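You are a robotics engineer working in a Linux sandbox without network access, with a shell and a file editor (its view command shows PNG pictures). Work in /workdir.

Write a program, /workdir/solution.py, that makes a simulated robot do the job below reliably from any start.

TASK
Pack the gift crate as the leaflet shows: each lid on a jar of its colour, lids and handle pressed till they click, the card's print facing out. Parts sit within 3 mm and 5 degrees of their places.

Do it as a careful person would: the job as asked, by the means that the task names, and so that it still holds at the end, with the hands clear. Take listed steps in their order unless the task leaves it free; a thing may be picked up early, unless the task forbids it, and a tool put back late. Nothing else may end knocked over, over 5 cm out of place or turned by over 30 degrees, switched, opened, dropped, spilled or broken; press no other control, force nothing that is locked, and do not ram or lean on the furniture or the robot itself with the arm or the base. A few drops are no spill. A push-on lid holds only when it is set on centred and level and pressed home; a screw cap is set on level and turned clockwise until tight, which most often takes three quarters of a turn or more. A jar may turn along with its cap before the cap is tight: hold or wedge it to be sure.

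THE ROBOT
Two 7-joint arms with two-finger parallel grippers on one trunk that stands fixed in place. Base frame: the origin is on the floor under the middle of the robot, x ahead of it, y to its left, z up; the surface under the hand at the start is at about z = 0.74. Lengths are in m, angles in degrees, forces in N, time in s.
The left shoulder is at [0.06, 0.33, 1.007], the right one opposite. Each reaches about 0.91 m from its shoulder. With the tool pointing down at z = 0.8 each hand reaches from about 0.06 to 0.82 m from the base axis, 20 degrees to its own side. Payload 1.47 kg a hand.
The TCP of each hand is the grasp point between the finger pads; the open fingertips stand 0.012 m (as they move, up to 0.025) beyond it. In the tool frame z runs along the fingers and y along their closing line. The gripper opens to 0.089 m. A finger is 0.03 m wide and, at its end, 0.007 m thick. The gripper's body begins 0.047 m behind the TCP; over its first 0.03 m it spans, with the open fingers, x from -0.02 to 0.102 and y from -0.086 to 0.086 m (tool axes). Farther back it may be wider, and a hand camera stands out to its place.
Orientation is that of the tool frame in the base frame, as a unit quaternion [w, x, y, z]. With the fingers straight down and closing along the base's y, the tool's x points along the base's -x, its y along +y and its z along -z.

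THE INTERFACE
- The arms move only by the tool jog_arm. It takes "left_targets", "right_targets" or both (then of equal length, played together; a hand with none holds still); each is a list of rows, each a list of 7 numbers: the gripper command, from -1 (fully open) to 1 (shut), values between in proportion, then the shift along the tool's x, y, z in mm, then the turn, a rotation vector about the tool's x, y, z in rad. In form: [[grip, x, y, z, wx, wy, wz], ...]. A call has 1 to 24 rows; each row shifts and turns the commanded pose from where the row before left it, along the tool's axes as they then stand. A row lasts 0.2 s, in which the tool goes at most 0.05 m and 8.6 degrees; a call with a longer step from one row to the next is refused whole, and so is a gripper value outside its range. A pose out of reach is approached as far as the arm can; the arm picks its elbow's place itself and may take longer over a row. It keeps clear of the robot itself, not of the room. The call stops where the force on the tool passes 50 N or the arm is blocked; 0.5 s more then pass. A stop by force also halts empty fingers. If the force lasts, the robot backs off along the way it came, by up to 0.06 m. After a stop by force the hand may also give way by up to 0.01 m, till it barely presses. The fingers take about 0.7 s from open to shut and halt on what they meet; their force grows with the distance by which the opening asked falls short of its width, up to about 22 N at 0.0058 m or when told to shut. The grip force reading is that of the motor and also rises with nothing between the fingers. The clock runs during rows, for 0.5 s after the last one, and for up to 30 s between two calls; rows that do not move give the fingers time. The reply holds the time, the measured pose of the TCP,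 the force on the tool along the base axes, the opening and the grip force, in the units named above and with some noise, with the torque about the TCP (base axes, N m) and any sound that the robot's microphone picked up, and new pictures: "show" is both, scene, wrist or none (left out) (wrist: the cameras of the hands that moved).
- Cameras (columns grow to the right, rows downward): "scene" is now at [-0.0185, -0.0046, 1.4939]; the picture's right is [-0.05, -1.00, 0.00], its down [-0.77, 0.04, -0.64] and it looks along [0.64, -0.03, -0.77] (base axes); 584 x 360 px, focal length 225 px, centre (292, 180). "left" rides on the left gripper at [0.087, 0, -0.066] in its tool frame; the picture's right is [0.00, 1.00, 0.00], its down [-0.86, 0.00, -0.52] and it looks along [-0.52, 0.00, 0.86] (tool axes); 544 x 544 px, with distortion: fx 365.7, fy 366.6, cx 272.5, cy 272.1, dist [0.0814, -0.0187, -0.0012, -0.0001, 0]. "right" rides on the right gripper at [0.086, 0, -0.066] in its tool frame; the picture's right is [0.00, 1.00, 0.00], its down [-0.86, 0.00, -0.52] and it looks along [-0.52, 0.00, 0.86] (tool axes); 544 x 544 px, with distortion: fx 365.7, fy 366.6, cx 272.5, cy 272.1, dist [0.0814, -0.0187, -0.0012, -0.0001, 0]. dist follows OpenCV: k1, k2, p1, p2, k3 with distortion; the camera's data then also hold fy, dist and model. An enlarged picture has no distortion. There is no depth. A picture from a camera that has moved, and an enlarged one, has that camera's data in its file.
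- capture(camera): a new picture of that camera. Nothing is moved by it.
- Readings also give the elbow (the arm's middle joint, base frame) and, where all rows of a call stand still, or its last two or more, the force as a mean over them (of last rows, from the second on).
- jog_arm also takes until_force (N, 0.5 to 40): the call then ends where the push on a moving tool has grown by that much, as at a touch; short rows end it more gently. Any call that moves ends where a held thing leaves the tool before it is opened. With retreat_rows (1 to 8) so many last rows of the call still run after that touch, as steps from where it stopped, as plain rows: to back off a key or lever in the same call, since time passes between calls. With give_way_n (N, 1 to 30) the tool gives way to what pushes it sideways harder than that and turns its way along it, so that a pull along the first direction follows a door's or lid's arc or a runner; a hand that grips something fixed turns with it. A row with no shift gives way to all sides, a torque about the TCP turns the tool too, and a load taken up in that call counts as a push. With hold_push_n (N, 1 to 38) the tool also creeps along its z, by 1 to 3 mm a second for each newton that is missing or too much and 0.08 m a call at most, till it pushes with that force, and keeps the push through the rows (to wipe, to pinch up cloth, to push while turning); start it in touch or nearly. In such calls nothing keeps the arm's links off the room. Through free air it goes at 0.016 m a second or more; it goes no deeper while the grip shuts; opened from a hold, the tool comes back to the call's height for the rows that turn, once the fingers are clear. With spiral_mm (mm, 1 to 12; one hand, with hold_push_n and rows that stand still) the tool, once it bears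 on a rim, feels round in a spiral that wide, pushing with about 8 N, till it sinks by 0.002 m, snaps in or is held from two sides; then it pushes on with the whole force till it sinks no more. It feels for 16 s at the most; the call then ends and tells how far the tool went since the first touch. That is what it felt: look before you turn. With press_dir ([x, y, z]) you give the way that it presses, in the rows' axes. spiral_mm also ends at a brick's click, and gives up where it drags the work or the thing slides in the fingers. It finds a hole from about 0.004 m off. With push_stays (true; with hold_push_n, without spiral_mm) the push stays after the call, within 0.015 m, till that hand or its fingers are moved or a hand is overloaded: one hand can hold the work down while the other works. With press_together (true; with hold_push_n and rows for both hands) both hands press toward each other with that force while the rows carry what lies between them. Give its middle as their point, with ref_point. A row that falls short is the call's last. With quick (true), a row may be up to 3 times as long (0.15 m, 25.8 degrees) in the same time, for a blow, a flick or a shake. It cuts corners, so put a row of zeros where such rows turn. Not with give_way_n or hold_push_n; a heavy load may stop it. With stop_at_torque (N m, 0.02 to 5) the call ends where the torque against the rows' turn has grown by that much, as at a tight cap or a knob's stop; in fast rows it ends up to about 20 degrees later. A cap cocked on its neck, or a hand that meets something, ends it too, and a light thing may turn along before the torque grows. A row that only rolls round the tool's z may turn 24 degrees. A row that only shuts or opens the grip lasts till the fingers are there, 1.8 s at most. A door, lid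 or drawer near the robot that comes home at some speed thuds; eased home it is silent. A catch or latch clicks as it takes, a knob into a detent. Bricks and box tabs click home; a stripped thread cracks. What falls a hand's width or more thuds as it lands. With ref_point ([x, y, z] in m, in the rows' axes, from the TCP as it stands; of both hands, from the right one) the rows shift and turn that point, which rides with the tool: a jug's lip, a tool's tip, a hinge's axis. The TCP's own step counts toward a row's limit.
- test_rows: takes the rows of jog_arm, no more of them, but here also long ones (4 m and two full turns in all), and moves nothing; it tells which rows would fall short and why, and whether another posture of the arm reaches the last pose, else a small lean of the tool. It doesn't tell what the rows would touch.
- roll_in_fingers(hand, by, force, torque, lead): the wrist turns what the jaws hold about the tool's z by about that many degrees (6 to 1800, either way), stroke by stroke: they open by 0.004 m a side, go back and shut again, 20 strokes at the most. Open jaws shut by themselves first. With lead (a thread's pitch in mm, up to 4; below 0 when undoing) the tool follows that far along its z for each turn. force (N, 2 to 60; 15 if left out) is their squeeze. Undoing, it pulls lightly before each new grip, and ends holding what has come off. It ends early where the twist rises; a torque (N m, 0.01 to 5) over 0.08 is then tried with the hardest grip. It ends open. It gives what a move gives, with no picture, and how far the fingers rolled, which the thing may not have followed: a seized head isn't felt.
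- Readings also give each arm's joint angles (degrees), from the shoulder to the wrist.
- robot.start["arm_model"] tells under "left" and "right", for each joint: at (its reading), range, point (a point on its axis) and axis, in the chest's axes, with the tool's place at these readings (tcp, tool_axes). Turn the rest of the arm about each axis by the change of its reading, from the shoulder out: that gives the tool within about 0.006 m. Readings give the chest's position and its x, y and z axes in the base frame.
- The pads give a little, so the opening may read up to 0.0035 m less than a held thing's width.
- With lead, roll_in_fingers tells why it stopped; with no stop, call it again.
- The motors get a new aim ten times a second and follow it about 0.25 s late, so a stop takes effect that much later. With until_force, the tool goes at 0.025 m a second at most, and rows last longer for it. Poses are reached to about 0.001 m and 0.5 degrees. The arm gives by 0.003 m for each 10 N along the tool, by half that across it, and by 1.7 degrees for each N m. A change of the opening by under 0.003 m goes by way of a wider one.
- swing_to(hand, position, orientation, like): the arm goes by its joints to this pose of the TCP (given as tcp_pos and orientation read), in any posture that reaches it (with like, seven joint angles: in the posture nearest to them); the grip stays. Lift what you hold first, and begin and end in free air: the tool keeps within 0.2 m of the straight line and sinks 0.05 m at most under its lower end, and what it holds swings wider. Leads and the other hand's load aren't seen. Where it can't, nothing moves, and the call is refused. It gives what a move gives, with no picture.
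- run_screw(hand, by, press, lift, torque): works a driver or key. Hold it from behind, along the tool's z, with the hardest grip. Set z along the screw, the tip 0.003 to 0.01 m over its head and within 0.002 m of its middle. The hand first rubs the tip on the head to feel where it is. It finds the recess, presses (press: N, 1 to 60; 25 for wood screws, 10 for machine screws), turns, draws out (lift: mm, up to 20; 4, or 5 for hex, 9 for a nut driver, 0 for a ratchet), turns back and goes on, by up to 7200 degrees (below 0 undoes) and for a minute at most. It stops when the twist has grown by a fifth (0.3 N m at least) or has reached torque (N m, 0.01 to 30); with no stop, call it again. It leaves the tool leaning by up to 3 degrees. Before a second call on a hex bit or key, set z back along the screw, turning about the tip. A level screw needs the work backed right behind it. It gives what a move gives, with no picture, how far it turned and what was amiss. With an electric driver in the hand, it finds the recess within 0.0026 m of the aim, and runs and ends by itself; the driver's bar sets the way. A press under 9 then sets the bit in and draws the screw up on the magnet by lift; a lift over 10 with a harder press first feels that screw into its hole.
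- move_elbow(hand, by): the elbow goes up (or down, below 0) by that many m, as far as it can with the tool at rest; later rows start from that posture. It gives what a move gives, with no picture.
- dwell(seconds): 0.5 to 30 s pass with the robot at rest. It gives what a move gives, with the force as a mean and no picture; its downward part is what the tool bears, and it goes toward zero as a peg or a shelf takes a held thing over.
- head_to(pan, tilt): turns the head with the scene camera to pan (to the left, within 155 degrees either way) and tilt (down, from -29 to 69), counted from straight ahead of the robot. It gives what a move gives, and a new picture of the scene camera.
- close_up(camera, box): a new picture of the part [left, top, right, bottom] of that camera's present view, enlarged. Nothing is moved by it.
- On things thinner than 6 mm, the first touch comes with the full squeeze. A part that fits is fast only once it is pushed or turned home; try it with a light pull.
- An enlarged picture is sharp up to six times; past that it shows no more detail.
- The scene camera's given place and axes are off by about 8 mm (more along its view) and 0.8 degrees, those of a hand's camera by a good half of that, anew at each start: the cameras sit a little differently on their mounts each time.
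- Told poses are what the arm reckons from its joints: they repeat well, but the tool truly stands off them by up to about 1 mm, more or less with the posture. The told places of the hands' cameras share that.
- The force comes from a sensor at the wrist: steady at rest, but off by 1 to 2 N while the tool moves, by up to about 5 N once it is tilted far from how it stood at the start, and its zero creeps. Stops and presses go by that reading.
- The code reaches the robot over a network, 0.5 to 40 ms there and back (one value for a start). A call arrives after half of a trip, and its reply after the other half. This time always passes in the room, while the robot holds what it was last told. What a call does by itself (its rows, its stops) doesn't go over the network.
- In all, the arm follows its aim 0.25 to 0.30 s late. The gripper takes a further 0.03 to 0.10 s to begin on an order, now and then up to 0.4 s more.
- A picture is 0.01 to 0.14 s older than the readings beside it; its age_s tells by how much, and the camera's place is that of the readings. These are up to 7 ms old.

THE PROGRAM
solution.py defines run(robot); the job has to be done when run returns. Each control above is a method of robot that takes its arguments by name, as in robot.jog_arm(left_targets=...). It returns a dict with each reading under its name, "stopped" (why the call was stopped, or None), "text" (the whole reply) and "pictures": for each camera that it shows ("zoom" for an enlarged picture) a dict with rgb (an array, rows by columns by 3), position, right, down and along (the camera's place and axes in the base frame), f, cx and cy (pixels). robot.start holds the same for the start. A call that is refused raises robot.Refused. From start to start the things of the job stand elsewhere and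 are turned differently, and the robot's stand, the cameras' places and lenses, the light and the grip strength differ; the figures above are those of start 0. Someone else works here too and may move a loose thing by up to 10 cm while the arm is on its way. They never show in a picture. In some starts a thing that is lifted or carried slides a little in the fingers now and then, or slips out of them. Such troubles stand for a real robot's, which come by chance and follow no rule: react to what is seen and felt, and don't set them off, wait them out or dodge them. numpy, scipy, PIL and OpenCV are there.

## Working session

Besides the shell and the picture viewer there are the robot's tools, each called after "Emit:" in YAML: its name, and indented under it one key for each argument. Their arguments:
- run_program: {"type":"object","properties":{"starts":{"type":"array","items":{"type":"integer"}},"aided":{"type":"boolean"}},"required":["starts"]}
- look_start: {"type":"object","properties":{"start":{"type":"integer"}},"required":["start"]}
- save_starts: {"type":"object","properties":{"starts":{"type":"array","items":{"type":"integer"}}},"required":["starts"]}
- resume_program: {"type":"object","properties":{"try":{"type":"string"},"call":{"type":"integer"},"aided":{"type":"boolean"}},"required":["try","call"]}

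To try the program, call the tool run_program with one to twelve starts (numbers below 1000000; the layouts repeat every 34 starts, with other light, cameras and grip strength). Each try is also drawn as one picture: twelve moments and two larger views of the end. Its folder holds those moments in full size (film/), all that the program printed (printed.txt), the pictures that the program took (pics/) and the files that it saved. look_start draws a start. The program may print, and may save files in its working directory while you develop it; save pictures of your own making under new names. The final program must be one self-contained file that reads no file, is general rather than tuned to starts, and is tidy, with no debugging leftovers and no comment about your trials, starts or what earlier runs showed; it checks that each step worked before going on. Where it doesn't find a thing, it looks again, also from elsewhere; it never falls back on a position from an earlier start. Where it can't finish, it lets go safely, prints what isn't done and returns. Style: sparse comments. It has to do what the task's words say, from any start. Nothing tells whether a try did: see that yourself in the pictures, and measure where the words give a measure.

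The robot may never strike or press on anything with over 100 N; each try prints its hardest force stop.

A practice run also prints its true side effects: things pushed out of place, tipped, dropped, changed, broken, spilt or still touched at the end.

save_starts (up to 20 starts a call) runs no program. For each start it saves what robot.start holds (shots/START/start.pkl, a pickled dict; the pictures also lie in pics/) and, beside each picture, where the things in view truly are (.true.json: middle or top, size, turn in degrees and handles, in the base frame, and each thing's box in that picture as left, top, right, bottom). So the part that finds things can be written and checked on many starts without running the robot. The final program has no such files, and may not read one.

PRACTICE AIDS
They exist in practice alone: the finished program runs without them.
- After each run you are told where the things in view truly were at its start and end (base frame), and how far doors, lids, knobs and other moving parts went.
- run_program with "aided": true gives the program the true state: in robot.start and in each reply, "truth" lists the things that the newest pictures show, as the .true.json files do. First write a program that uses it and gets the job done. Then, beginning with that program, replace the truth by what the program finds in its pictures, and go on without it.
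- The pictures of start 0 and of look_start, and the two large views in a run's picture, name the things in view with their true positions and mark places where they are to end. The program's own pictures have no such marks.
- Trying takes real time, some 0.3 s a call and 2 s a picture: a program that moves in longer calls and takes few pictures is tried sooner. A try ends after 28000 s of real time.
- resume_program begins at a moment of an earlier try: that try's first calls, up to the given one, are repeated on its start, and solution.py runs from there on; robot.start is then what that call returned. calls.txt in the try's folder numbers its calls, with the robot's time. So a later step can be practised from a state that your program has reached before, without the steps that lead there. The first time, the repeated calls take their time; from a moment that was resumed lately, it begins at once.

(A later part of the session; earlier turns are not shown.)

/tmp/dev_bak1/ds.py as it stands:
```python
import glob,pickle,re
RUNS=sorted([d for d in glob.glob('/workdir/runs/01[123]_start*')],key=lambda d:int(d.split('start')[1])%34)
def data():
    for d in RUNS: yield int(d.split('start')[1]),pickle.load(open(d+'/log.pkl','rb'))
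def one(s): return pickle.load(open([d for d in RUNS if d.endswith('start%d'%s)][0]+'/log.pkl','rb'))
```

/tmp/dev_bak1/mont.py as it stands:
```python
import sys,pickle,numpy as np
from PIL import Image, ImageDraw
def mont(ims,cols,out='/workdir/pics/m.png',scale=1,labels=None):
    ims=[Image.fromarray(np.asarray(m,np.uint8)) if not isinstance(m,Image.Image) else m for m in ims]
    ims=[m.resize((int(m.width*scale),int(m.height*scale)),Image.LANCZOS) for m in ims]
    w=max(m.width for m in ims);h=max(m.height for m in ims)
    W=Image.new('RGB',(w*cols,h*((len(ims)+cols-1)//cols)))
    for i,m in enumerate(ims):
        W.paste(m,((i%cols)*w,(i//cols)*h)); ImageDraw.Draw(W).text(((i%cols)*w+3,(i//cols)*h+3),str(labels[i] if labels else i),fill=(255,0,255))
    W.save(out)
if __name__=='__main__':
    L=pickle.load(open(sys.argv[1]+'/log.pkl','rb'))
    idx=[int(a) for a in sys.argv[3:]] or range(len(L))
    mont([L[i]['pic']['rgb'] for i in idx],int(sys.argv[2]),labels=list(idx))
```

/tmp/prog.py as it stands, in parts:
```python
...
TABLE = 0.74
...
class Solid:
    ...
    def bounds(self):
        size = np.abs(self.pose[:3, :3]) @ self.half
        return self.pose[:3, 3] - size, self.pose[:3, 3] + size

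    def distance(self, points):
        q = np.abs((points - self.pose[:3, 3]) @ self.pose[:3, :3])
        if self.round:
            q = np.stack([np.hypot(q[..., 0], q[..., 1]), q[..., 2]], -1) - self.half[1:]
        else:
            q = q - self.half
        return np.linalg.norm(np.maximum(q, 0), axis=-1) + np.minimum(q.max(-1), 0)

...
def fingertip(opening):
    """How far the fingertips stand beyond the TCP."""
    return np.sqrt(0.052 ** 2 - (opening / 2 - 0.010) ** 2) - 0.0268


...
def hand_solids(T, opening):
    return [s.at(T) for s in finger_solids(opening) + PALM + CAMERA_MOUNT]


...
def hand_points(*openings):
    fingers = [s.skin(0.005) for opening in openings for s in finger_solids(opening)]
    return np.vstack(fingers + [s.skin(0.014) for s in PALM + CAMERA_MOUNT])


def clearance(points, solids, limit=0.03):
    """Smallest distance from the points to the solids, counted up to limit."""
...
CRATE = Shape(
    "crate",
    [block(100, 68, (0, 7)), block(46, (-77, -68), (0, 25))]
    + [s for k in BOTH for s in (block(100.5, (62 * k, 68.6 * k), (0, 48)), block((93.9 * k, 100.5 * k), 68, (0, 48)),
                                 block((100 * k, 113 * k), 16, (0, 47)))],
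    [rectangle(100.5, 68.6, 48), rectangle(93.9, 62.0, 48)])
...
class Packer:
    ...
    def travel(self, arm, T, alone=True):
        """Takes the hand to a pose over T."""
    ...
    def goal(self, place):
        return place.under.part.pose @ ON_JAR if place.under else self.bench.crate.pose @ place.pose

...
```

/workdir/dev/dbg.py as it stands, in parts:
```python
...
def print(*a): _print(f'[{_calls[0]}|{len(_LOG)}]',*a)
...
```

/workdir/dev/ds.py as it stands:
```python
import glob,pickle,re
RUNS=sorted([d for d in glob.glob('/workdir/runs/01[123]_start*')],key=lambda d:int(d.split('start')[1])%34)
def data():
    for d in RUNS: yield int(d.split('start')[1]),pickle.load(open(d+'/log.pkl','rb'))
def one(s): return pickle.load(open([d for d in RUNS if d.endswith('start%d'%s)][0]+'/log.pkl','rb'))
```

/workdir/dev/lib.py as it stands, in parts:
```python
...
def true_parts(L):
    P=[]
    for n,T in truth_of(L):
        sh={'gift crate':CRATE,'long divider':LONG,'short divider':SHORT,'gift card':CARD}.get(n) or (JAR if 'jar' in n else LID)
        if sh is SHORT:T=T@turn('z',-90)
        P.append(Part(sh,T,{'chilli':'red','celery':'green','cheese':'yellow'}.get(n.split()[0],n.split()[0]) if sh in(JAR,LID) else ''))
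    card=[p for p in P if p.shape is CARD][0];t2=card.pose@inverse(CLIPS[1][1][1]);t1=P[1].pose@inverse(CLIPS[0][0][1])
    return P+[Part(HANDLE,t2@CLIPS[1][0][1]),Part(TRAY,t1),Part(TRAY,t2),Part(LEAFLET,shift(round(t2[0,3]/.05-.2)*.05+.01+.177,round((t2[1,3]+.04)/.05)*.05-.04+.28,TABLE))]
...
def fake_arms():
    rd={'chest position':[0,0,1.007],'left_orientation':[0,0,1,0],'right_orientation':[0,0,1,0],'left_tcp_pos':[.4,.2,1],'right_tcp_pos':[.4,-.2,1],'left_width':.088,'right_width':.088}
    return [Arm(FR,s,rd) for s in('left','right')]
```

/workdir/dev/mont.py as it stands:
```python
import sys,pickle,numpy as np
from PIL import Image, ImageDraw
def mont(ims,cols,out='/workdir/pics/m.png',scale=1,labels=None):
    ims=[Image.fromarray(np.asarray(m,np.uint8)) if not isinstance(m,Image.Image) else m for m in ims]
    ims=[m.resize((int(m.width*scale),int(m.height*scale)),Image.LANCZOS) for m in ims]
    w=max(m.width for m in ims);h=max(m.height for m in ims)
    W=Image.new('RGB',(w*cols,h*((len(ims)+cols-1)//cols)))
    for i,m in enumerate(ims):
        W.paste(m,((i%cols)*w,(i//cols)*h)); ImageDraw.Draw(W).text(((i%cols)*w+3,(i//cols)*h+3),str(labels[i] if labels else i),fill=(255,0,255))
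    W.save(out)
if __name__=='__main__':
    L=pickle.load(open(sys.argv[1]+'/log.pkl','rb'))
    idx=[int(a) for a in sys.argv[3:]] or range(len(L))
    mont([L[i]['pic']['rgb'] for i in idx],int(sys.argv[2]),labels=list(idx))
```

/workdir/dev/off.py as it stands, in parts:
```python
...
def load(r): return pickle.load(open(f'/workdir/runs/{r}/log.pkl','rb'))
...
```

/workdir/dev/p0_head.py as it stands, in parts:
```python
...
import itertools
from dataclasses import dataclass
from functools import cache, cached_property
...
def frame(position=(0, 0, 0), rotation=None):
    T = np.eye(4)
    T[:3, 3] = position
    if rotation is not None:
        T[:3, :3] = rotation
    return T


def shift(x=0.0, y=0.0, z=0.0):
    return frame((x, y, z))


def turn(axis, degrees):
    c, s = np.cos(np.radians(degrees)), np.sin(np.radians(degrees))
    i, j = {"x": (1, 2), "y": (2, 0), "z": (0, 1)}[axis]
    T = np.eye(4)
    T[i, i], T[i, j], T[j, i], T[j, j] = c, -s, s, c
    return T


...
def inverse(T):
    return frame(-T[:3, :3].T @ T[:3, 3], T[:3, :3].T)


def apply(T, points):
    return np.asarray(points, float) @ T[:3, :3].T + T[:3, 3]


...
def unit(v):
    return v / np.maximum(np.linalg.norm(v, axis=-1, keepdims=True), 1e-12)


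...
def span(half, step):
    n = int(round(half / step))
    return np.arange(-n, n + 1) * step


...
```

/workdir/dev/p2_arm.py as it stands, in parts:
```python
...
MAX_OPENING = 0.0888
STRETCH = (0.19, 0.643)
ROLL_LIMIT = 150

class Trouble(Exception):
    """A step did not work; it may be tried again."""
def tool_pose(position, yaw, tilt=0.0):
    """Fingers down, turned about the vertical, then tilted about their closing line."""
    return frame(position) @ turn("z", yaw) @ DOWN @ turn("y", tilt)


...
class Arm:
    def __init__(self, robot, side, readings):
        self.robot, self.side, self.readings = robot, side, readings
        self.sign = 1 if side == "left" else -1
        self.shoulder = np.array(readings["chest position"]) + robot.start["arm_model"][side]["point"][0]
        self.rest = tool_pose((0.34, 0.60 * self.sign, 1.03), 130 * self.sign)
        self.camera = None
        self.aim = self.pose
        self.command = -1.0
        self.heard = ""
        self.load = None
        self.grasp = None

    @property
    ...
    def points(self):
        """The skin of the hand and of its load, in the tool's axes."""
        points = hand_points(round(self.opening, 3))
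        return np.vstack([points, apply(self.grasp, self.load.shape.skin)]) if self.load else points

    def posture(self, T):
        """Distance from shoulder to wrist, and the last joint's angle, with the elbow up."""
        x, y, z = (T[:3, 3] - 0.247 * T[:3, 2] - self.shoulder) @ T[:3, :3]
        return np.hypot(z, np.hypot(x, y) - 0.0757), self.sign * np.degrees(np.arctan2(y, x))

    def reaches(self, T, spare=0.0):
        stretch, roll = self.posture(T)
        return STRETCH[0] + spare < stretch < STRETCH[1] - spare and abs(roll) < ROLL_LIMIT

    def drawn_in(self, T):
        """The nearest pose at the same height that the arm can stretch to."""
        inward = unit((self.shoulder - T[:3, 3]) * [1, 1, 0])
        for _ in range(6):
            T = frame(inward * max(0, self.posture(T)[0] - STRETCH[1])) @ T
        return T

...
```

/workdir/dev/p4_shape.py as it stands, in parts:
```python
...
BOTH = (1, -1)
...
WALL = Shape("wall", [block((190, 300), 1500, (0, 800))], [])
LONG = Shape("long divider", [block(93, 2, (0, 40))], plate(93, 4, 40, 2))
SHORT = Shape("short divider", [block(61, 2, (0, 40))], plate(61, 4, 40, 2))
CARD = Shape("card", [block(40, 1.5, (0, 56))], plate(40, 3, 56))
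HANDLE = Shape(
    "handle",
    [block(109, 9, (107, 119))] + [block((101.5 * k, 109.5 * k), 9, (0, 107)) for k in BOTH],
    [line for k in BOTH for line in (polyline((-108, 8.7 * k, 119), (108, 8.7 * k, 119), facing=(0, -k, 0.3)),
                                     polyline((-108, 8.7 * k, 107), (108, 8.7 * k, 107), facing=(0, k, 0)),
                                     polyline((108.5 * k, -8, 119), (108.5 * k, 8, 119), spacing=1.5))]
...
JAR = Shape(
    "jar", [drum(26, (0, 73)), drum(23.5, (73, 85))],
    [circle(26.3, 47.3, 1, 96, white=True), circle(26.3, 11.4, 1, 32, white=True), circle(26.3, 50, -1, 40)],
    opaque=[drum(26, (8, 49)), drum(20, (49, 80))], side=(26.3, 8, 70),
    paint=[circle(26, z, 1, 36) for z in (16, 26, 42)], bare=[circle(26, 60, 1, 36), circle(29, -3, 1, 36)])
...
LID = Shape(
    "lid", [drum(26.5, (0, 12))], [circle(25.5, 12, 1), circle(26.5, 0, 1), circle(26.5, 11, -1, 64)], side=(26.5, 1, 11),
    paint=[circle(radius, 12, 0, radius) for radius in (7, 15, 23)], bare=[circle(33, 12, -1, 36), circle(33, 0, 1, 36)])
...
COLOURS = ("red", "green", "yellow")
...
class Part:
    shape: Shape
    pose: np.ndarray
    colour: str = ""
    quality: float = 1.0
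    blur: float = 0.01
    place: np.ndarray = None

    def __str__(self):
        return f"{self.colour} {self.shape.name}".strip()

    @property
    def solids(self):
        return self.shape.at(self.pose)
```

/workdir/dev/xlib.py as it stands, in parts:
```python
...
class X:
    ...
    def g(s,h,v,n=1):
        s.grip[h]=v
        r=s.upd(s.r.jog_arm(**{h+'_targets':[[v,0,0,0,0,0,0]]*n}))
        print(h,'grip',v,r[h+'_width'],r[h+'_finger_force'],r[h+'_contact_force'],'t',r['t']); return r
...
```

```bash
cd /workdir/dev
cat > p7_plan.py <<'E'


# ---------------------------------------------------------------- ways to hold the parts

@dataclass(eq=False)
class Grip:
    """The tool's pose in a part's axes, the width between the pads, and how much the grip is disliked."""
    pose: np.ndarray
    width: float
    cost: float = 0.0
    gentle: bool = False

    @property
    def approach(self):
        return self.width + 0.016

    @property
    def release(self):
        return self.width + 0.009

    def at(self, T):
        return replace(self, pose=T @ self.pose)


@dataclass
class Handling:
    grips: list
    rescue: list        # grips for a part that has fallen over
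    spins: tuple        # turns about its upright that leave the part the same
    feelers: tuple      # offsets (mm) to try where it does not go in
    rise_out: float     # straight lift out of its spot
    rise_in: float      # straight descent into its place
    entry: float        # height over its place at which it first meets it
    caught: float       # height under which it has surely gone in
    touch: float = 2.5
    press: float = 0
    clicks: bool = False
    leans: tuple = (0,)


def grip_at(point, inset, width, tilt, yaw=0):
    """The tool's pose with the point (mm) between the pads, inset mm behind their tips."""
    return tool_pose(np.divide(point, 1000), yaw, tilt) @ shift(z=inset / 1000 - fingertip(width))


def low_grip(x, height, width, tilt, yaw=0):
    """The tool's pose with the pads' lowest corner at that height."""
    slant = np.radians(abs(tilt))
    from_corner = min(15, 2.5 / max(np.sin(slant), 0.01))
    pose = grip_at((x, 0, height + from_corner * np.sin(slant)), 0, width, tilt, yaw)
    return pose @ shift(x=np.sign(tilt) * (15 - from_corner) / 1000)


def edge_grips(height, width, offsets, yaws=(0,)):
    return [Grip(grip_at((k * offset, 0, height), 0, width, tilt, yaw), width, (tilt / 14) ** 2 + cost)
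            for offset, cost in offsets for k in BOTH[:1 + (offset > 0)] for tilt in span(30, 10) for yaw in yaws]


def flat_grips(shape, offsets, gentle=False):
    """Grips from edge to edge on a plate or bar that lies on its side."""
    body, grips = shape.solids[0], []
    for face, yaw, offset, tilt in itertools.product(BOTH, (0, 180), offsets, (0, 8, -8, 16, -16)):
        lying = body.pose @ turn("x", 90 * face) @ shift(z=-body.half[1])
        pose = lying @ low_grip(offset, max(0.5, 1000 * body.half[1] - 5), 2 * body.half[2], tilt, yaw)
        grips.append(Grip(pose, 2 * body.half[2], DETOUR + (tilt / 8) ** 2, gentle))
    return grips


def jar_grips(height, tilts):
    return [Grip(grip_at((0, 0, height), 11, 0.0515, tilt), 0.0515, (tilt / 10) ** 2) for tilt in tilts]


def lid_grips(tilts, cost=0):
    return [Grip(low_grip(0, 1.7, 0.0525, tilt), 0.0525, cost + (tilt / 8) ** 2) for tilt in tilts]


DETOUR = 9
HALF_TURNS, ANY_SPIN = (0, 180), tuple(np.arange(0, 360, 7.5))
TILTS = (0, 7, -7, 14, -14, 21, -21, 28, -28, 35, -35, 42, -42, 49, -49)
LEANS = (0, 3.5, -3.5, 7, -7)
AROUND = ((0, 0), (0, 0), (1.5, 0), (-1.5, 0), (0, 1.5), (0, -1.5), (3, 0), (-3, 0))
UPSIDE_DOWN = shift(z=0.012) @ turn("x", 180)
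HANDLING = {
    LONG: Handling(edge_grips(24, 0.004, ((12, 0), (55, 2))), flat_grips(LONG, (0, 52, -52)), HALF_TURNS, AROUND,
                   rise_out=0.02, rise_in=0.05, entry=0.041, caught=0.025, touch=4, press=7, leans=LEANS),
    SHORT: Handling(edge_grips(24, 0.004, ((26, 0), (38, 1))), flat_grips(SHORT, (22, -22, 40, -40)), HALF_TURNS, AROUND,
                    rise_out=0.02, rise_in=0.05, entry=0.041, caught=0.018, touch=4, press=7, leans=LEANS),
    CARD: Handling(edge_grips(46, 0.003, ((0, 0), (28, 0.5)), HALF_TURNS), flat_grips(CARD, (20, -20), True), (0,), AROUND,
                   rise_out=0.02, rise_in=0.06, entry=0.036, caught=0.005, leans=LEANS),
    HANDLE: Handling(edge_grips(100, 0.018, ((0, 0), (55, 3))), flat_grips(HANDLE, (0, 50, -50)), HALF_TURNS, AROUND,
                     rise_out=0.03, rise_in=0.06, entry=0.032, caught=0.022, touch=8, press=12, clicks=True),
    JAR: Handling(jar_grips(61, TILTS), jar_grips(50, (45, -45, 55, -55, 65, -65)), ANY_SPIN, AROUND,
                  rise_out=0.04, rise_in=0.095, entry=0.041, caught=0.012),
    LID: Handling(lid_grips(TILTS), [grip.at(UPSIDE_DOWN) for grip in lid_grips(TILTS[:9], DETOUR)], ANY_SPIN, AROUND,
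                  rise_out=0.012, rise_in=0.03, entry=0.009, caught=0.005, press=8, clicks=True)}


# ---------------------------------------------------------------- planning

NO_WAY = np.inf, None
CRUISE = TABLE + 0.12
MEETING = shift(0.44, 0, 0.98)


@dataclass
class Pick:
    arm: Arm
    grip: Grip
    pose: np.ndarray


def slant(T):
    """The fingers' angle from straight down."""
    return np.degrees(np.arccos(np.clip(-T[2, 2], -1, 1)))


def strain(arm, T, rise=0.0, spare=0.005):
    """How near a pose, and the way straight up from it, come to the arm's limits."""
    stretch, roll = arm.posture(T)
    stretch = max(stretch, arm.posture(shift(z=rise) @ T)[0])
    if not (STRETCH[0] < stretch < STRETCH[1] - spare and abs(roll) < ROLL_LIMIT - 2000 * spare):
        return np.inf
    return max(0, stretch - 0.615) / 0.015 + (roll / 130) ** 4 + abs(roll - arm.posture(arm.aim)[1]) / 300


def easiest(arm, poses, rise, points, solids, spare=0.005):
    """Of tool poses with their costs, the one that is best in reach and has the clearest way down to it."""
    best = NO_WAY
    for cost, T in sorted(((cost + strain(arm, T, rise, spare), T) for cost, T in poses), key=lambda option: option[0]):
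        room = 0.012
        for lift in np.arange(0, 0.13, 0.02):
            if room < 0.0015 or cost + 0.012 / room - 1 >= best[0]:
                break
            room = clearance(apply(arm.drawn_in(shift(z=lift) @ T), points), solids, room)
        else:
            if room >= 0.0015:
                best = min(best, (cost + 0.012 / room - 1, T), key=lambda option: option[0])
    return best


def above(solids, part):
    """The solids that stand higher than a part's underside and near it."""
    near = np.array([*part.pose[:2, 3], part.foot]) + [[-0.35, -0.35, 0.001], [0.35, 0.35, 1]]
    return [s for s in solids if (s.bounds[1] > near[0]).all() and (s.bounds[0] < near[1]).all()]


def taking(arm, part, grip, solids):
    way, pivot = HANDLING[part.shape], shift(z=grip.pose[2, 3] - 0.018)
    poses = [(abs(lean) / 2, part.pose @ turn("z", spin) @ pivot @ turn("x", lean) @ inverse(pivot) @ grip.pose)
             for spin in way.spins for lean in (way.leans if part.upright else (0,))]
    points = hand_points(grip.approach if part.place is None else grip.release, grip.width)
    if not part.upright:
        poses = [(cost + (slant(T) / 10) ** 2 + (T[2, 1] / 0.15) ** 2, T) for cost, T in poses
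                 if slant(T) < 55 and apply(T, points)[:, 2].min() > part.foot - 0.0005]
    return easiest(arm, poses, way.rise_out, points, above(solids, part))


def putting(arm, shape, pose, grip, solids, spare=0.005):
    way = HANDLING[shape]
    poses = [(0, pose @ turn("z", spin) @ grip.pose) for spin in way.spins if slant(pose @ grip.pose) < 70]
    points = hand_points(grip.release, grip.width)
    return easiest(arm, poses, way.rise_in, points, above(solids, Part(shape, pose)), spare)


def endings_of(arm, shape, goal, solids):
    """The cost of setting a part on its place with each of its grips."""
    return {grip: grip.cost + putting(arm, shape, goal, grip, solids)[0] for grip in HANDLING[shape].grips if grip.cost < DETOUR}


def meeting(giver, taker, given, taken):
    """Cost and pose of a part between the hands, such that each wrist is on its own side."""
    wrists = [apply(grip.pose, (0, 0, -0.247)) for grip in (given, taken)]
    y = unit(wrists[0] - wrists[1]) * giver.sign
    x = unit(np.cross(y, given.pose[:3, 1] if abs(y @ given.pose[:3, 1]) < 0.5 else given.pose[:3, 0]))
    axes = frame((given.pose[:3, 3] + taken.pose[:3, 3]) / 2, np.c_[x, y, np.cross(x, y)])
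    options = [NO_WAY]
    for pose in (MEETING @ turn("y", angle) @ inverse(axes) for angle in range(0, 360, 15)):
        hands = [(giver, pose @ given.pose), (taker, pose @ taken.pose)]
        if all(slant(T) < 100 for _, T in hands):
            options.append((sum(strain(arm, T) + (slant(T) / 90) ** 2 + abs(T[0, 2] - 0.2) for arm, T in hands), pose))
    return min(options, key=lambda option: option[0])


def handover(giver, taker, shape, grip, endings):
    """Cost, the part's pose and the taker's grip for passing a part from hand to hand."""
    way, best = HANDLING[shape], NO_WAY
    hand = hand_solids(grip.pose, grip.approach) + hand_solids(grip.pose, grip.width)
    for other, cost in sorted(((g, min(cost, g.cost + 3 * DETOUR)) for g, cost in endings.items()), key=lambda e: e[1]):
        for taken in (other.at(turn("z", spin)) for spin in way.spins if spin % 90 == 0 and cost < best[0]):
            points = apply(taken.pose, hand_points(taken.approach, taken.width))
            room = min(clearance(points, hand), clearance(points[np.linalg.norm(points, axis=1) > 0.17], hand, 0.09) / 3)
            if room > 0.006 and cost + 0.03 / room < best[0]:
                effort, pose = meeting(giver, taker, grip, taken)
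                best = min(best, (cost + 0.03 / room + effort, (pose, taken)), key=lambda option: option[0])
    return best


def can_stop_over(shape, grip):
    return bool(shape.side) and slant(grip.pose) < 70


def plan_pick(arms, part, goal, solids):
    """The way to take a part that gets it to the goal most easily, with its cost."""
    way, best = HANDLING[part.shape], NO_WAY
    endings = {arm: endings_of(arm, part.shape, goal, solids) for arm in arms}
    last = min(cost for arm in arms for cost in endings[arm].values())
    for direct in (True, False):
        for (arm, other), grip in itertools.product((arms, arms[::-1]), way.grips + way.rescue * (not part.upright)):
            rest = endings[arm].get(grip, np.inf) if direct else grip.cost + DETOUR + last
            if rest < best[0]:
                cost, T = taking(arm, part, grip, solids)
                if not direct and not can_stop_over(part.shape, grip) and cost + rest < best[0]:
                    rest += handover(arm, other, part.shape, grip, endings[other])[0] - last
                if cost + rest < best[0]:
                    best = cost + rest, Pick(arm, grip, T)
    return best


def plan_stopover(arms, arm, goal, solids):
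    """A free spot on the table where the load can be put down, and from where it goes most easily to the goal."""
    shape, best = arm.load.shape, NO_WAY
    spots = np.stack(np.meshgrid(np.arange(0.32, 0.66, 0.02), np.arange(-0.44, 0.38, 0.02), [TABLE]), -1).reshape(-1, 3)
    ends = span(shape.solids[0].half[0] - 0.02, 0.02)[:, None, None] * [1, 0, 0] + [0, 0, 0.01]
    room = np.min([s.distance(spots + ends).min(0) for s in solids], axis=0)
    merit = np.minimum(room, 0.09) - 0.1 * np.linalg.norm(spots - (goal[:3, 3] + arm.shoulder) / 2, axis=1)
    for i in [i for i in np.argsort(-merit) if room[i] > 0.045][:120:4]:
        cost = putting(arm, shape, frame(spots[i]), arm.grip, solids)[0]
        if cost < min(best[0], DETOUR):
            cost += plan_pick(arms, Part(shape, frame(spots[i])), goal, solids)[0]
            best = min(best, (cost, frame(spots[i])), key=lambda option: option[0])
            if cost < DETOUR:
                break
    if best[1] is None:
        raise Trouble(f"there is no room to put the {arm.load} down")
    return best[1]


def hover(arm, T, solids):
    """The lowest pose over T from which the hand can travel."""
    points = arm.points
    for lift in max(0, CRUISE - apply(T, points)[:, 2].min()) + np.arange(0, 0.25, 0.015):
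        pose = arm.drawn_in(shift(z=lift) @ T)
        if clearance(apply(pose, points), solids) > 0.02:
            return pose
    raise Trouble("there is no room for the hand")


def route(arm, goal, solids):
    """Poses up, across and down to the goal; the wrist turns the way round that its last joint allows."""
    def across(a, b, extra, step):
        return [arm.drawn_in(T) for T in between(a, b, extra, step)]

    def jump(extra):
        return np.abs(np.diff([arm.posture(T)[1] for T in [arm.aim] + across(arm.aim, goal, extra, 0.045)])).max()

    extra, points = min((0, 360, -360), key=lambda extra: (jump(extra) > 90, abs(extra))), arm.points
    for floor in min(arm.aim[2, 3], goal[2, 3]) + np.arange(0, 0.3, 0.02):
        a, b = (arm.drawn_in(shift(z=max(0, floor - T[2, 3])) @ T) for T in (arm.aim, goal))
        if all(clearance(apply(T, points), solids, 0.02) > 0.018 for T in across(a, b, extra, 0.015)[1:]):
            return between(arm.aim, a) + across(a, b, extra, 0.045) + between(b, goal)
    raise Trouble("there is no free way for the hand")


def viewpoint(arm, target, roll, distance, solids):
    """A tool pose from which the hand's camera looks at the target; with roll 0 it is on the far side."""
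    x, y, _ = target - arm.shoulder
    yaw = np.degrees(np.arctan2(y, x)) + arm.sign * (180 - roll)
    back = shift(z=-distance) @ inverse(arm.camera.mount)
    poses = [hover(arm, tool_pose(target, yaw, tilt) @ frame(rotation=arm.camera.mount[:3, :3]) @ back, solids)
             for tilt in (0, 10, -10, 20, -20, 30, -30, 40, 50, 60)]

    def squint(T):
        x, y, z = apply(inverse(T @ arm.camera.mount), target)
        return max(np.hypot(x, y) / z, 0.1) + (abs(arm.posture(T)[1]) > ROLL_LIMIT - 10)

    return min(poses, key=squint)
E
python - <<'E'
def sub(f,a,b,c=1):
    s=open(f).read();assert a in s,(f,a);open(f,'w').write(s.replace(a,b,c))
def between(f,a,b,new):
    s=open(f).read();i=s.index(a);j=s.index(b,i);open(f,'w').write(s[:i]+new+s[j:])
sub('p0_head.py','from dataclasses import dataclass','from dataclasses import dataclass, replace')
sub('p2_arm.py','STRETCH = (0.19, 0.643)\nROLL_LIMIT = 150','STRETCH = (0.19, 0.646)\nROLL_LIMIT = 158')
sub('p2_arm.py','''        self.load = None
        self.grasp = None
''','''        self.load = self.grip = None
''')
sub('p2_arm.py','''    @property
    def points(self):''','''    @property
    def load_pose(self):
        return self.pose @ inverse(self.grip.pose)

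    @property
    def points(self):''')
sub('p2_arm.py','apply(self.grasp, self.load.shape.skin)','apply(inverse(self.grip.pose), self.load.shape.skin)')
between('p2_arm.py','    def reaches(','    def drawn_in','')
sub('p2_arm.py','self.posture(T)[0] - STRETCH[1])','self.posture(T)[0] - STRETCH[1] + 0.001)')
sub('p4_shape.py','''    @property
    def solids(self):
        return self.shape.at(self.pose)
''','''    @property
    def solids(self):
        return self.shape.at(self.pose)

    @property
    def upright(self):
        return self.pose[2, 2] > 0.997

    @property
    def foot(self):
        return apply(self.pose, self.shape.skin)[:, 2].min()
''')
E
cat > t8.py <<'E'
from lib import *
arms=fake_arms()
def desc(pick,sh,goal,solids):
    tilt=np.degrees(np.arcsin(pick.grip.pose[0,2]))
    return f"{pick.arm.side[0]}{tilt:.0f}{'' if pick.grip.cost<DETOUR and putting(pick.arm,sh,goal,pick.grip,solids)[1] is not None else '*'}"
for s in [int(a) for a in sys.argv[1:]] or [int(d.split('start')[1]) for d in RUNS]:
    L=one(s);P=true_parts(L);C=P[0].pose;t=time.time();out=[];P.append(Part(WALL,frame(P[-1].pose[:3,3])))
    steps=[(LONG,'',shift(0,0,.007))]+[(SHORT,'',shift(k*.032,0,.007)@turn('z',90)) for k in BOTH]
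    cells=[(c,shift(u,v,.007)) for c,u in zip(COLOURS,(-.064,0,.064)) for v in(-.032,.032)]
    cells.sort(key=lambda c:-np.linalg.norm((C@c[1])[:2,3]-arms[0].shoulder[:2]))
    steps+=[(JAR,c,T) for c,T in cells]+[(LID,c,T@shift(z=.076)) for c,T in cells]+[(HANDLE,'',shift(z=.0158)),(CARD,'',shift(0,-.0712,.012))]
    for sh,c,pl in steps:
        cand=[p for p in P if p.shape is sh and p.colour==c and p.place is None]
        if not cand:
            P.append(Part(sh,C@pl,c,place=pl));continue
        S=lambda p:[x for q in P if q is not p for x in q.solids]
        res=[(plan_pick(arms,p,C@pl,S(p)),p) for p in cand]
        (cost,plan),p=min(res,key=lambda r:r[0][0])
        if not plan or cost>6: out.append(f"{sh.name}:{desc(plan,sh,C@pl,S(p))}({cost:.0f})" if plan else f"{sh.name}:NONE{p.pose[:2,3].round(2)}")
        p.pose=C@pl;p.place=pl
    print(s,' '.join(out),f'{time.time()-t:.0f}s',flush=True)
E
python t8.py 0 1 3 4 7 8 44 45 46 47 > /tmp/a.txt 2>&1 & python t8.py 2 5 6 9 14 49 50 51 52 53 > /tmp/b.txt 2>&1; wait; cat /tmp/a.txt /tmp/b.txt
```

```text
0 jar:l-28(13) card:NONE[ 0.75 -0.31] 15s
1 long divider:l-20(9) short divider:l-30(6) lid:r-21(12) lid:r0(7) card:NONE[ 0.78 -0.4 ] 10s
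3 card:NONE[ 0.73 -0.3 ] 12s
4 lid:r-42*(44) card:NONE[ 0.73 -0.2 ] 10s
7 lid:r-28*(26) card:NONE[ 0.73 -0.3 ] 8s
8 jar:l-28(12) lid:r14(8) card:NONE[ 0.73 -0.25] 11s
44 jar:l-42*(30) card:NONE[ 0.73 -0.2 ] 16s
45 card:NONE[ 0.73 -0.3 ] 13s
46 long divider:l-10(6) short divider:l10*(22) jar:l-14(6) lid:r-7(7) card:NONE[ 0.78 -0.35] 27s
47 card:NONE[ 0.73 -0.3 ] 13s
2 long divider:l-10(7) jar:l-21(8) jar:r-14(7) card:NONE[ 0.78 -0.35] 11s
5 jar:l-28(13) card:NONE[ 0.78 -0.25] 14s
6 lid:r14(11) card:NONE[ 0.73 -0.3 ] 11s
9 card:NONE[ 0.73 -0.3 ] 10s
14 long divider:l-20(8) short divider:l20*(22) jar:l-35*(25) lid:NONE[ 0.83 -0.44] lid:r-14(14) card:NONE[ 0.79 -0.35] 50s
49 jar:l-21(7) lid:l-7(6) lid:r21(16) card:NONE[ 0.73 -0.2 ] 14s
50 jar:l-21(9) jar:l-42*(30) lid:r-7(6) lid:r-35*(34) card:NONE[ 0.78 -0.25] 10s
51 long divider:l0(6) lid:r-42*(43) card:NONE[ 0.78 -0.35] 12s
52 long divider:l-20(11) jar:l-21(7) lid:r7(6) lid:r-21(12) card:NONE[ 0.78 -0.35] 8s
53 lid:r14(8) lid:r-14(9) card:NONE[ 0.79 -0.34] 10s
```

```bash
cd /workdir/dev; sed -i 's/((0, 0), (28, 0.5))/((0, 0), (32, 0.5))/; s/return self.width + 0.009/return self.width + (0.009 if self.width > 0.01 else 0.007)/' p7_plan.py; cat > t2.py <<'E'
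from lib import *
arms=fake_arms();C=shift(.59,-.06,TABLE)@turn('z',-90)
S=CRATE.at(C)+HANDLE.at(C@shift(z=.0158))+[s for u in(-.064,0,.064) for v in(-.032,.032) for s in JAR.at(C@shift(u,v,.007))+LID.at(C@shift(u,v,.083))]
for h in (46,49):
 for g in edge_grips(h,.003,((0,0),(32,0))):
    T=C@shift(0,-.0711,.012)@g.pose
    if abs(T[2,0])<.4: print(h,round(g.pose[0,3]*1000),round(slant(T)),[round(1000*min(clearance(apply(shift(z=l)@T,hand_points(o)),S) for l in np.arange(0,.1,.01)),1) for o in (.003,.008,.010,.012)])
E
python t2.py | head -30; python t8.py 0 14
```

```text
46 -8 20 [np.float64(-2.9), np.float64(-5.0), np.float64(-5.9), np.float64(-6.9)]
46 -4 10 [np.float64(-2.9), np.float64(-5.1), np.float64(-5.9), np.float64(-6.9)]
46 0 0 [np.float64(-2.9), np.float64(-5.1), np.float64(-5.9), np.float64(-6.9)]
46 4 10 [np.float64(-2.9), np.float64(-5.1), np.float64(-5.9), np.float64(-6.9)]
46 8 20 [np.float64(-2.9), np.float64(-5.0), np.float64(-5.9), np.float64(-6.9)]
46 24 20 [np.float64(-4.2), np.float64(-4.5), np.float64(-4.6), np.float64(-4.7)]
46 28 10 [np.float64(-0.0), np.float64(-0.4), np.float64(-0.5), np.float64(-0.6)]
46 32 0 [np.float64(3.0), np.float64(2.6), np.float64(2.5), np.float64(2.3)]
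46 36 10 [np.float64(-0.0), np.float64(-0.4), np.float64(-0.5), np.float64(-0.6)]
46 40 20 [np.float64(-4.2), np.float64(-4.5), np.float64(-4.6), np.float64(-4.7)]
46 -40 20 [np.float64(-4.2), np.float64(-4.5), np.float64(-4.6), np.float64(-4.7)]
46 -36 10 [np.float64(-0.0), np.float64(-0.4), np.float64(-0.5), np.float64(-0.6)]
46 -32 0 [np.float64(3.0), np.float64(2.6), np.float64(2.5), np.float64(2.3)]
46 -28 10 [np.float64(-0.0), np.float64(-0.4), np.float64(-0.5), np.float64(-0.6)]
46 -24 20 [np.float64(-4.2), np.float64(-4.5), np.float64(-4.6), np.float64(-4.7)]
49 -8 20 [np.float64(-2.9), np.float64(-5.4), np.float64(-5.9), np.float64(-6.9)]
49 -4 10 [np.float64(-2.9), np.float64(-5.4), np.float64(-5.9), np.float64(-6.9)]
49 0 0 [np.float64(-2.9), np.float64(-5.4), np.float64(-5.9), np.float64(-6.9)]
49 4 10 [np.float64(-2.9), np.float64(-5.4), np.float64(-5.9), np.float64(-6.9)]
49 8 20 [np.float64(-2.9), np.float64(-5.4), np.float64(-5.9), np.float64(-6.9)]
49 24 20 [np.float64(-1.2), np.float64(-2.2), np.float64(-2.3), np.float64(-3.0)]
49 28 10 [np.float64(3.0), np.float64(1.4), np.float64(0.8), np.float64(0.2)]
49 32 0 [np.float64(5.9), np.float64(3.9), np.float64(3.1), np.float64(2.3)]
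49 36 10 [np.float64(3.0), np.float64(1.4), np.float64(0.8), np.float64(0.2)]
49 40 20 [np.float64(-1.2), np.float64(-2.2), np.float64(-2.3), np.float64(-3.0)]
49 -40 20 [np.float64(-1.2), np.float64(-2.2), np.float64(-2.3), np.float64(-3.0)]
49 -36 10 [np.float64(3.0), np.float64(1.4), np.float64(0.8), np.float64(0.2)]
49 -32 0 [np.float64(5.9), np.float64(3.9), np.float64(3.1), np.float64(2.3)]
49 -28 10 [np.float64(3.0), np.float64(1.4), np.float64(0.8), np.float64(0.2)]
49 -24 20 [np.float64(-1.2), np.float64(-2.2), np.float64(-2.3), np.float64(-3.0)]
0 jar:l-28(13) 12s
14 long divider:l-20(8) short divider:l20*(22) jar:l-35*(25) lid:NONE[ 0.83 -0.44] lid:r-14(14) card:r-0(9) 47s
```

```bash
cd /workdir; ls -la dev; wc -l dev/p*.py; cat dev/build.sh
```

```text
total 248
drwxr-xr-x 2 agent agent  4096 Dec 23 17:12 .
drwxr-xr-x 8 agent agent  4096 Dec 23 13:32 ..
-rwxr-xr-x 1 agent agent   169 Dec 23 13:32 build.sh
-rw-r--r-- 1 agent agent 11585 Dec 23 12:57 cal.pkl
-rw-r--r-- 1 agent agent  2951 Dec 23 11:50 cal0.py
-rw-r--r-- 1 agent agent   293 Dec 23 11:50 cal11.pkl
-rw-r--r-- 1 agent agent  2228 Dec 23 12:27 d1.py
-rw-r--r-- 1 agent agent  2891 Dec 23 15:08 dbg.py
-rw-r--r-- 1 agent agent   332 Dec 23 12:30 ds.py
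-rw-r--r-- 1 agent agent   889 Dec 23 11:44 e1.py
-rw-r--r-- 1 agent agent  1192 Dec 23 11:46 e2.py
-rw-r--r-- 1 agent agent  1781 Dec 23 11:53 e3.py
-rw-r--r-- 1 agent agent   503 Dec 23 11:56 e4.py
-rw-r--r-- 1 agent agent  1086 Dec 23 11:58 e5.py
-rw-r--r-- 1 agent agent  1662 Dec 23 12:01 e6.py
-rw-r--r-- 1 agent agent  1650 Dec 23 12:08 e7.py
-rw-r--r-- 1 agent agent   558 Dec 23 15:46 e8.py
-rw-r--r-- 1 agent agent  5478 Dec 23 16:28 lib.py
-rw-r--r-- 1 agent agent   654 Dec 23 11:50 m1.py
-rw-r--r-- 1 agent agent  1308 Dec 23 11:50 m2.py
-rw-r--r-- 1 agent agent   847 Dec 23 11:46 mont.py
-rw-r--r-- 1 agent agent  2427 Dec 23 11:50 off.py
-rw-r--r-- 1 agent agent  1903 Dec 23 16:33 p0_head.py
-rw-r--r-- 1 agent agent  4736 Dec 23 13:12 p1_model.py
-rw-r--r-- 1 agent agent  5450 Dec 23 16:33 p2_arm.py
-rw-r--r-- 1 agent agent  6372 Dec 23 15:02 p3_view.py
-rw-r--r-- 1 agent agent  7111 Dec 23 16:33 p4_shape.py
-rw-r--r-- 1 agent agent  4745 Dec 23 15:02 p5_fit.py
-rw-r--r-- 1 agent agent  6502 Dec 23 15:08 p6_find.py
-rw-r--r-- 1 agent agent 13551 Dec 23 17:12 p7_plan.py
-rw-r--r-- 1 agent agent  5183 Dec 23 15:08 p8_bench.py
-rw-r--r-- 1 agent agent 18750 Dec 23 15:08 p9_task.py
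-rw-r--r-- 1 agent agent   921 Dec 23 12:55 t1.py
-rw-r--r-- 1 agent agent  1281 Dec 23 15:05 t10.py
-rw-r--r-- 1 agent agent  1210 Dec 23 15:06 t11.py
-rw-r--r-- 1 agent agent   524 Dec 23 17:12 t2.py
-rw-r--r-- 1 agent agent  1538 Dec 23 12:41 t3.py
-rw-r--r-- 1 agent agent  2113 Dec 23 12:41 t4.py
-rw-r--r-- 1 agent agent  1003 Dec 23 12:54 t5.py
-rw-r--r-- 1 agent agent  1242 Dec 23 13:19 t6.py
-rw-r--r-- 1 agent agent   989 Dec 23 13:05 t7.py
-rw-r--r-- 1 agent agent  1472 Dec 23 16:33 t8.py
-rw-r--r-- 1 agent agent  1544 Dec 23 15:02 t9.py
-rw-r--r-- 1 agent agent   283 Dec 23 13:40 v.py
-rw-r--r-- 1 agent agent  3303 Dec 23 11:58 xlib.py
   77 dev/p0_head.py
  119 dev/p1_model.py
  126 dev/p2_arm.py
  129 dev/p3_view.py
  152 dev/p4_shape.py
   99 dev/p5_fit.py
  124 dev/p6_find.py
  276 dev/p7_plan.py
   98 dev/p8_bench.py
  416 dev/p9_task.py
 1616 total
#!/bin/sh
cd /workdir/dev; cat p[0-9]_*.py > ../solution.py; [ "$1" = dbg ] && cat dbg.py >> ../solution.py; python -m py_compile ../solution.py && wc -l ../solution.py
```

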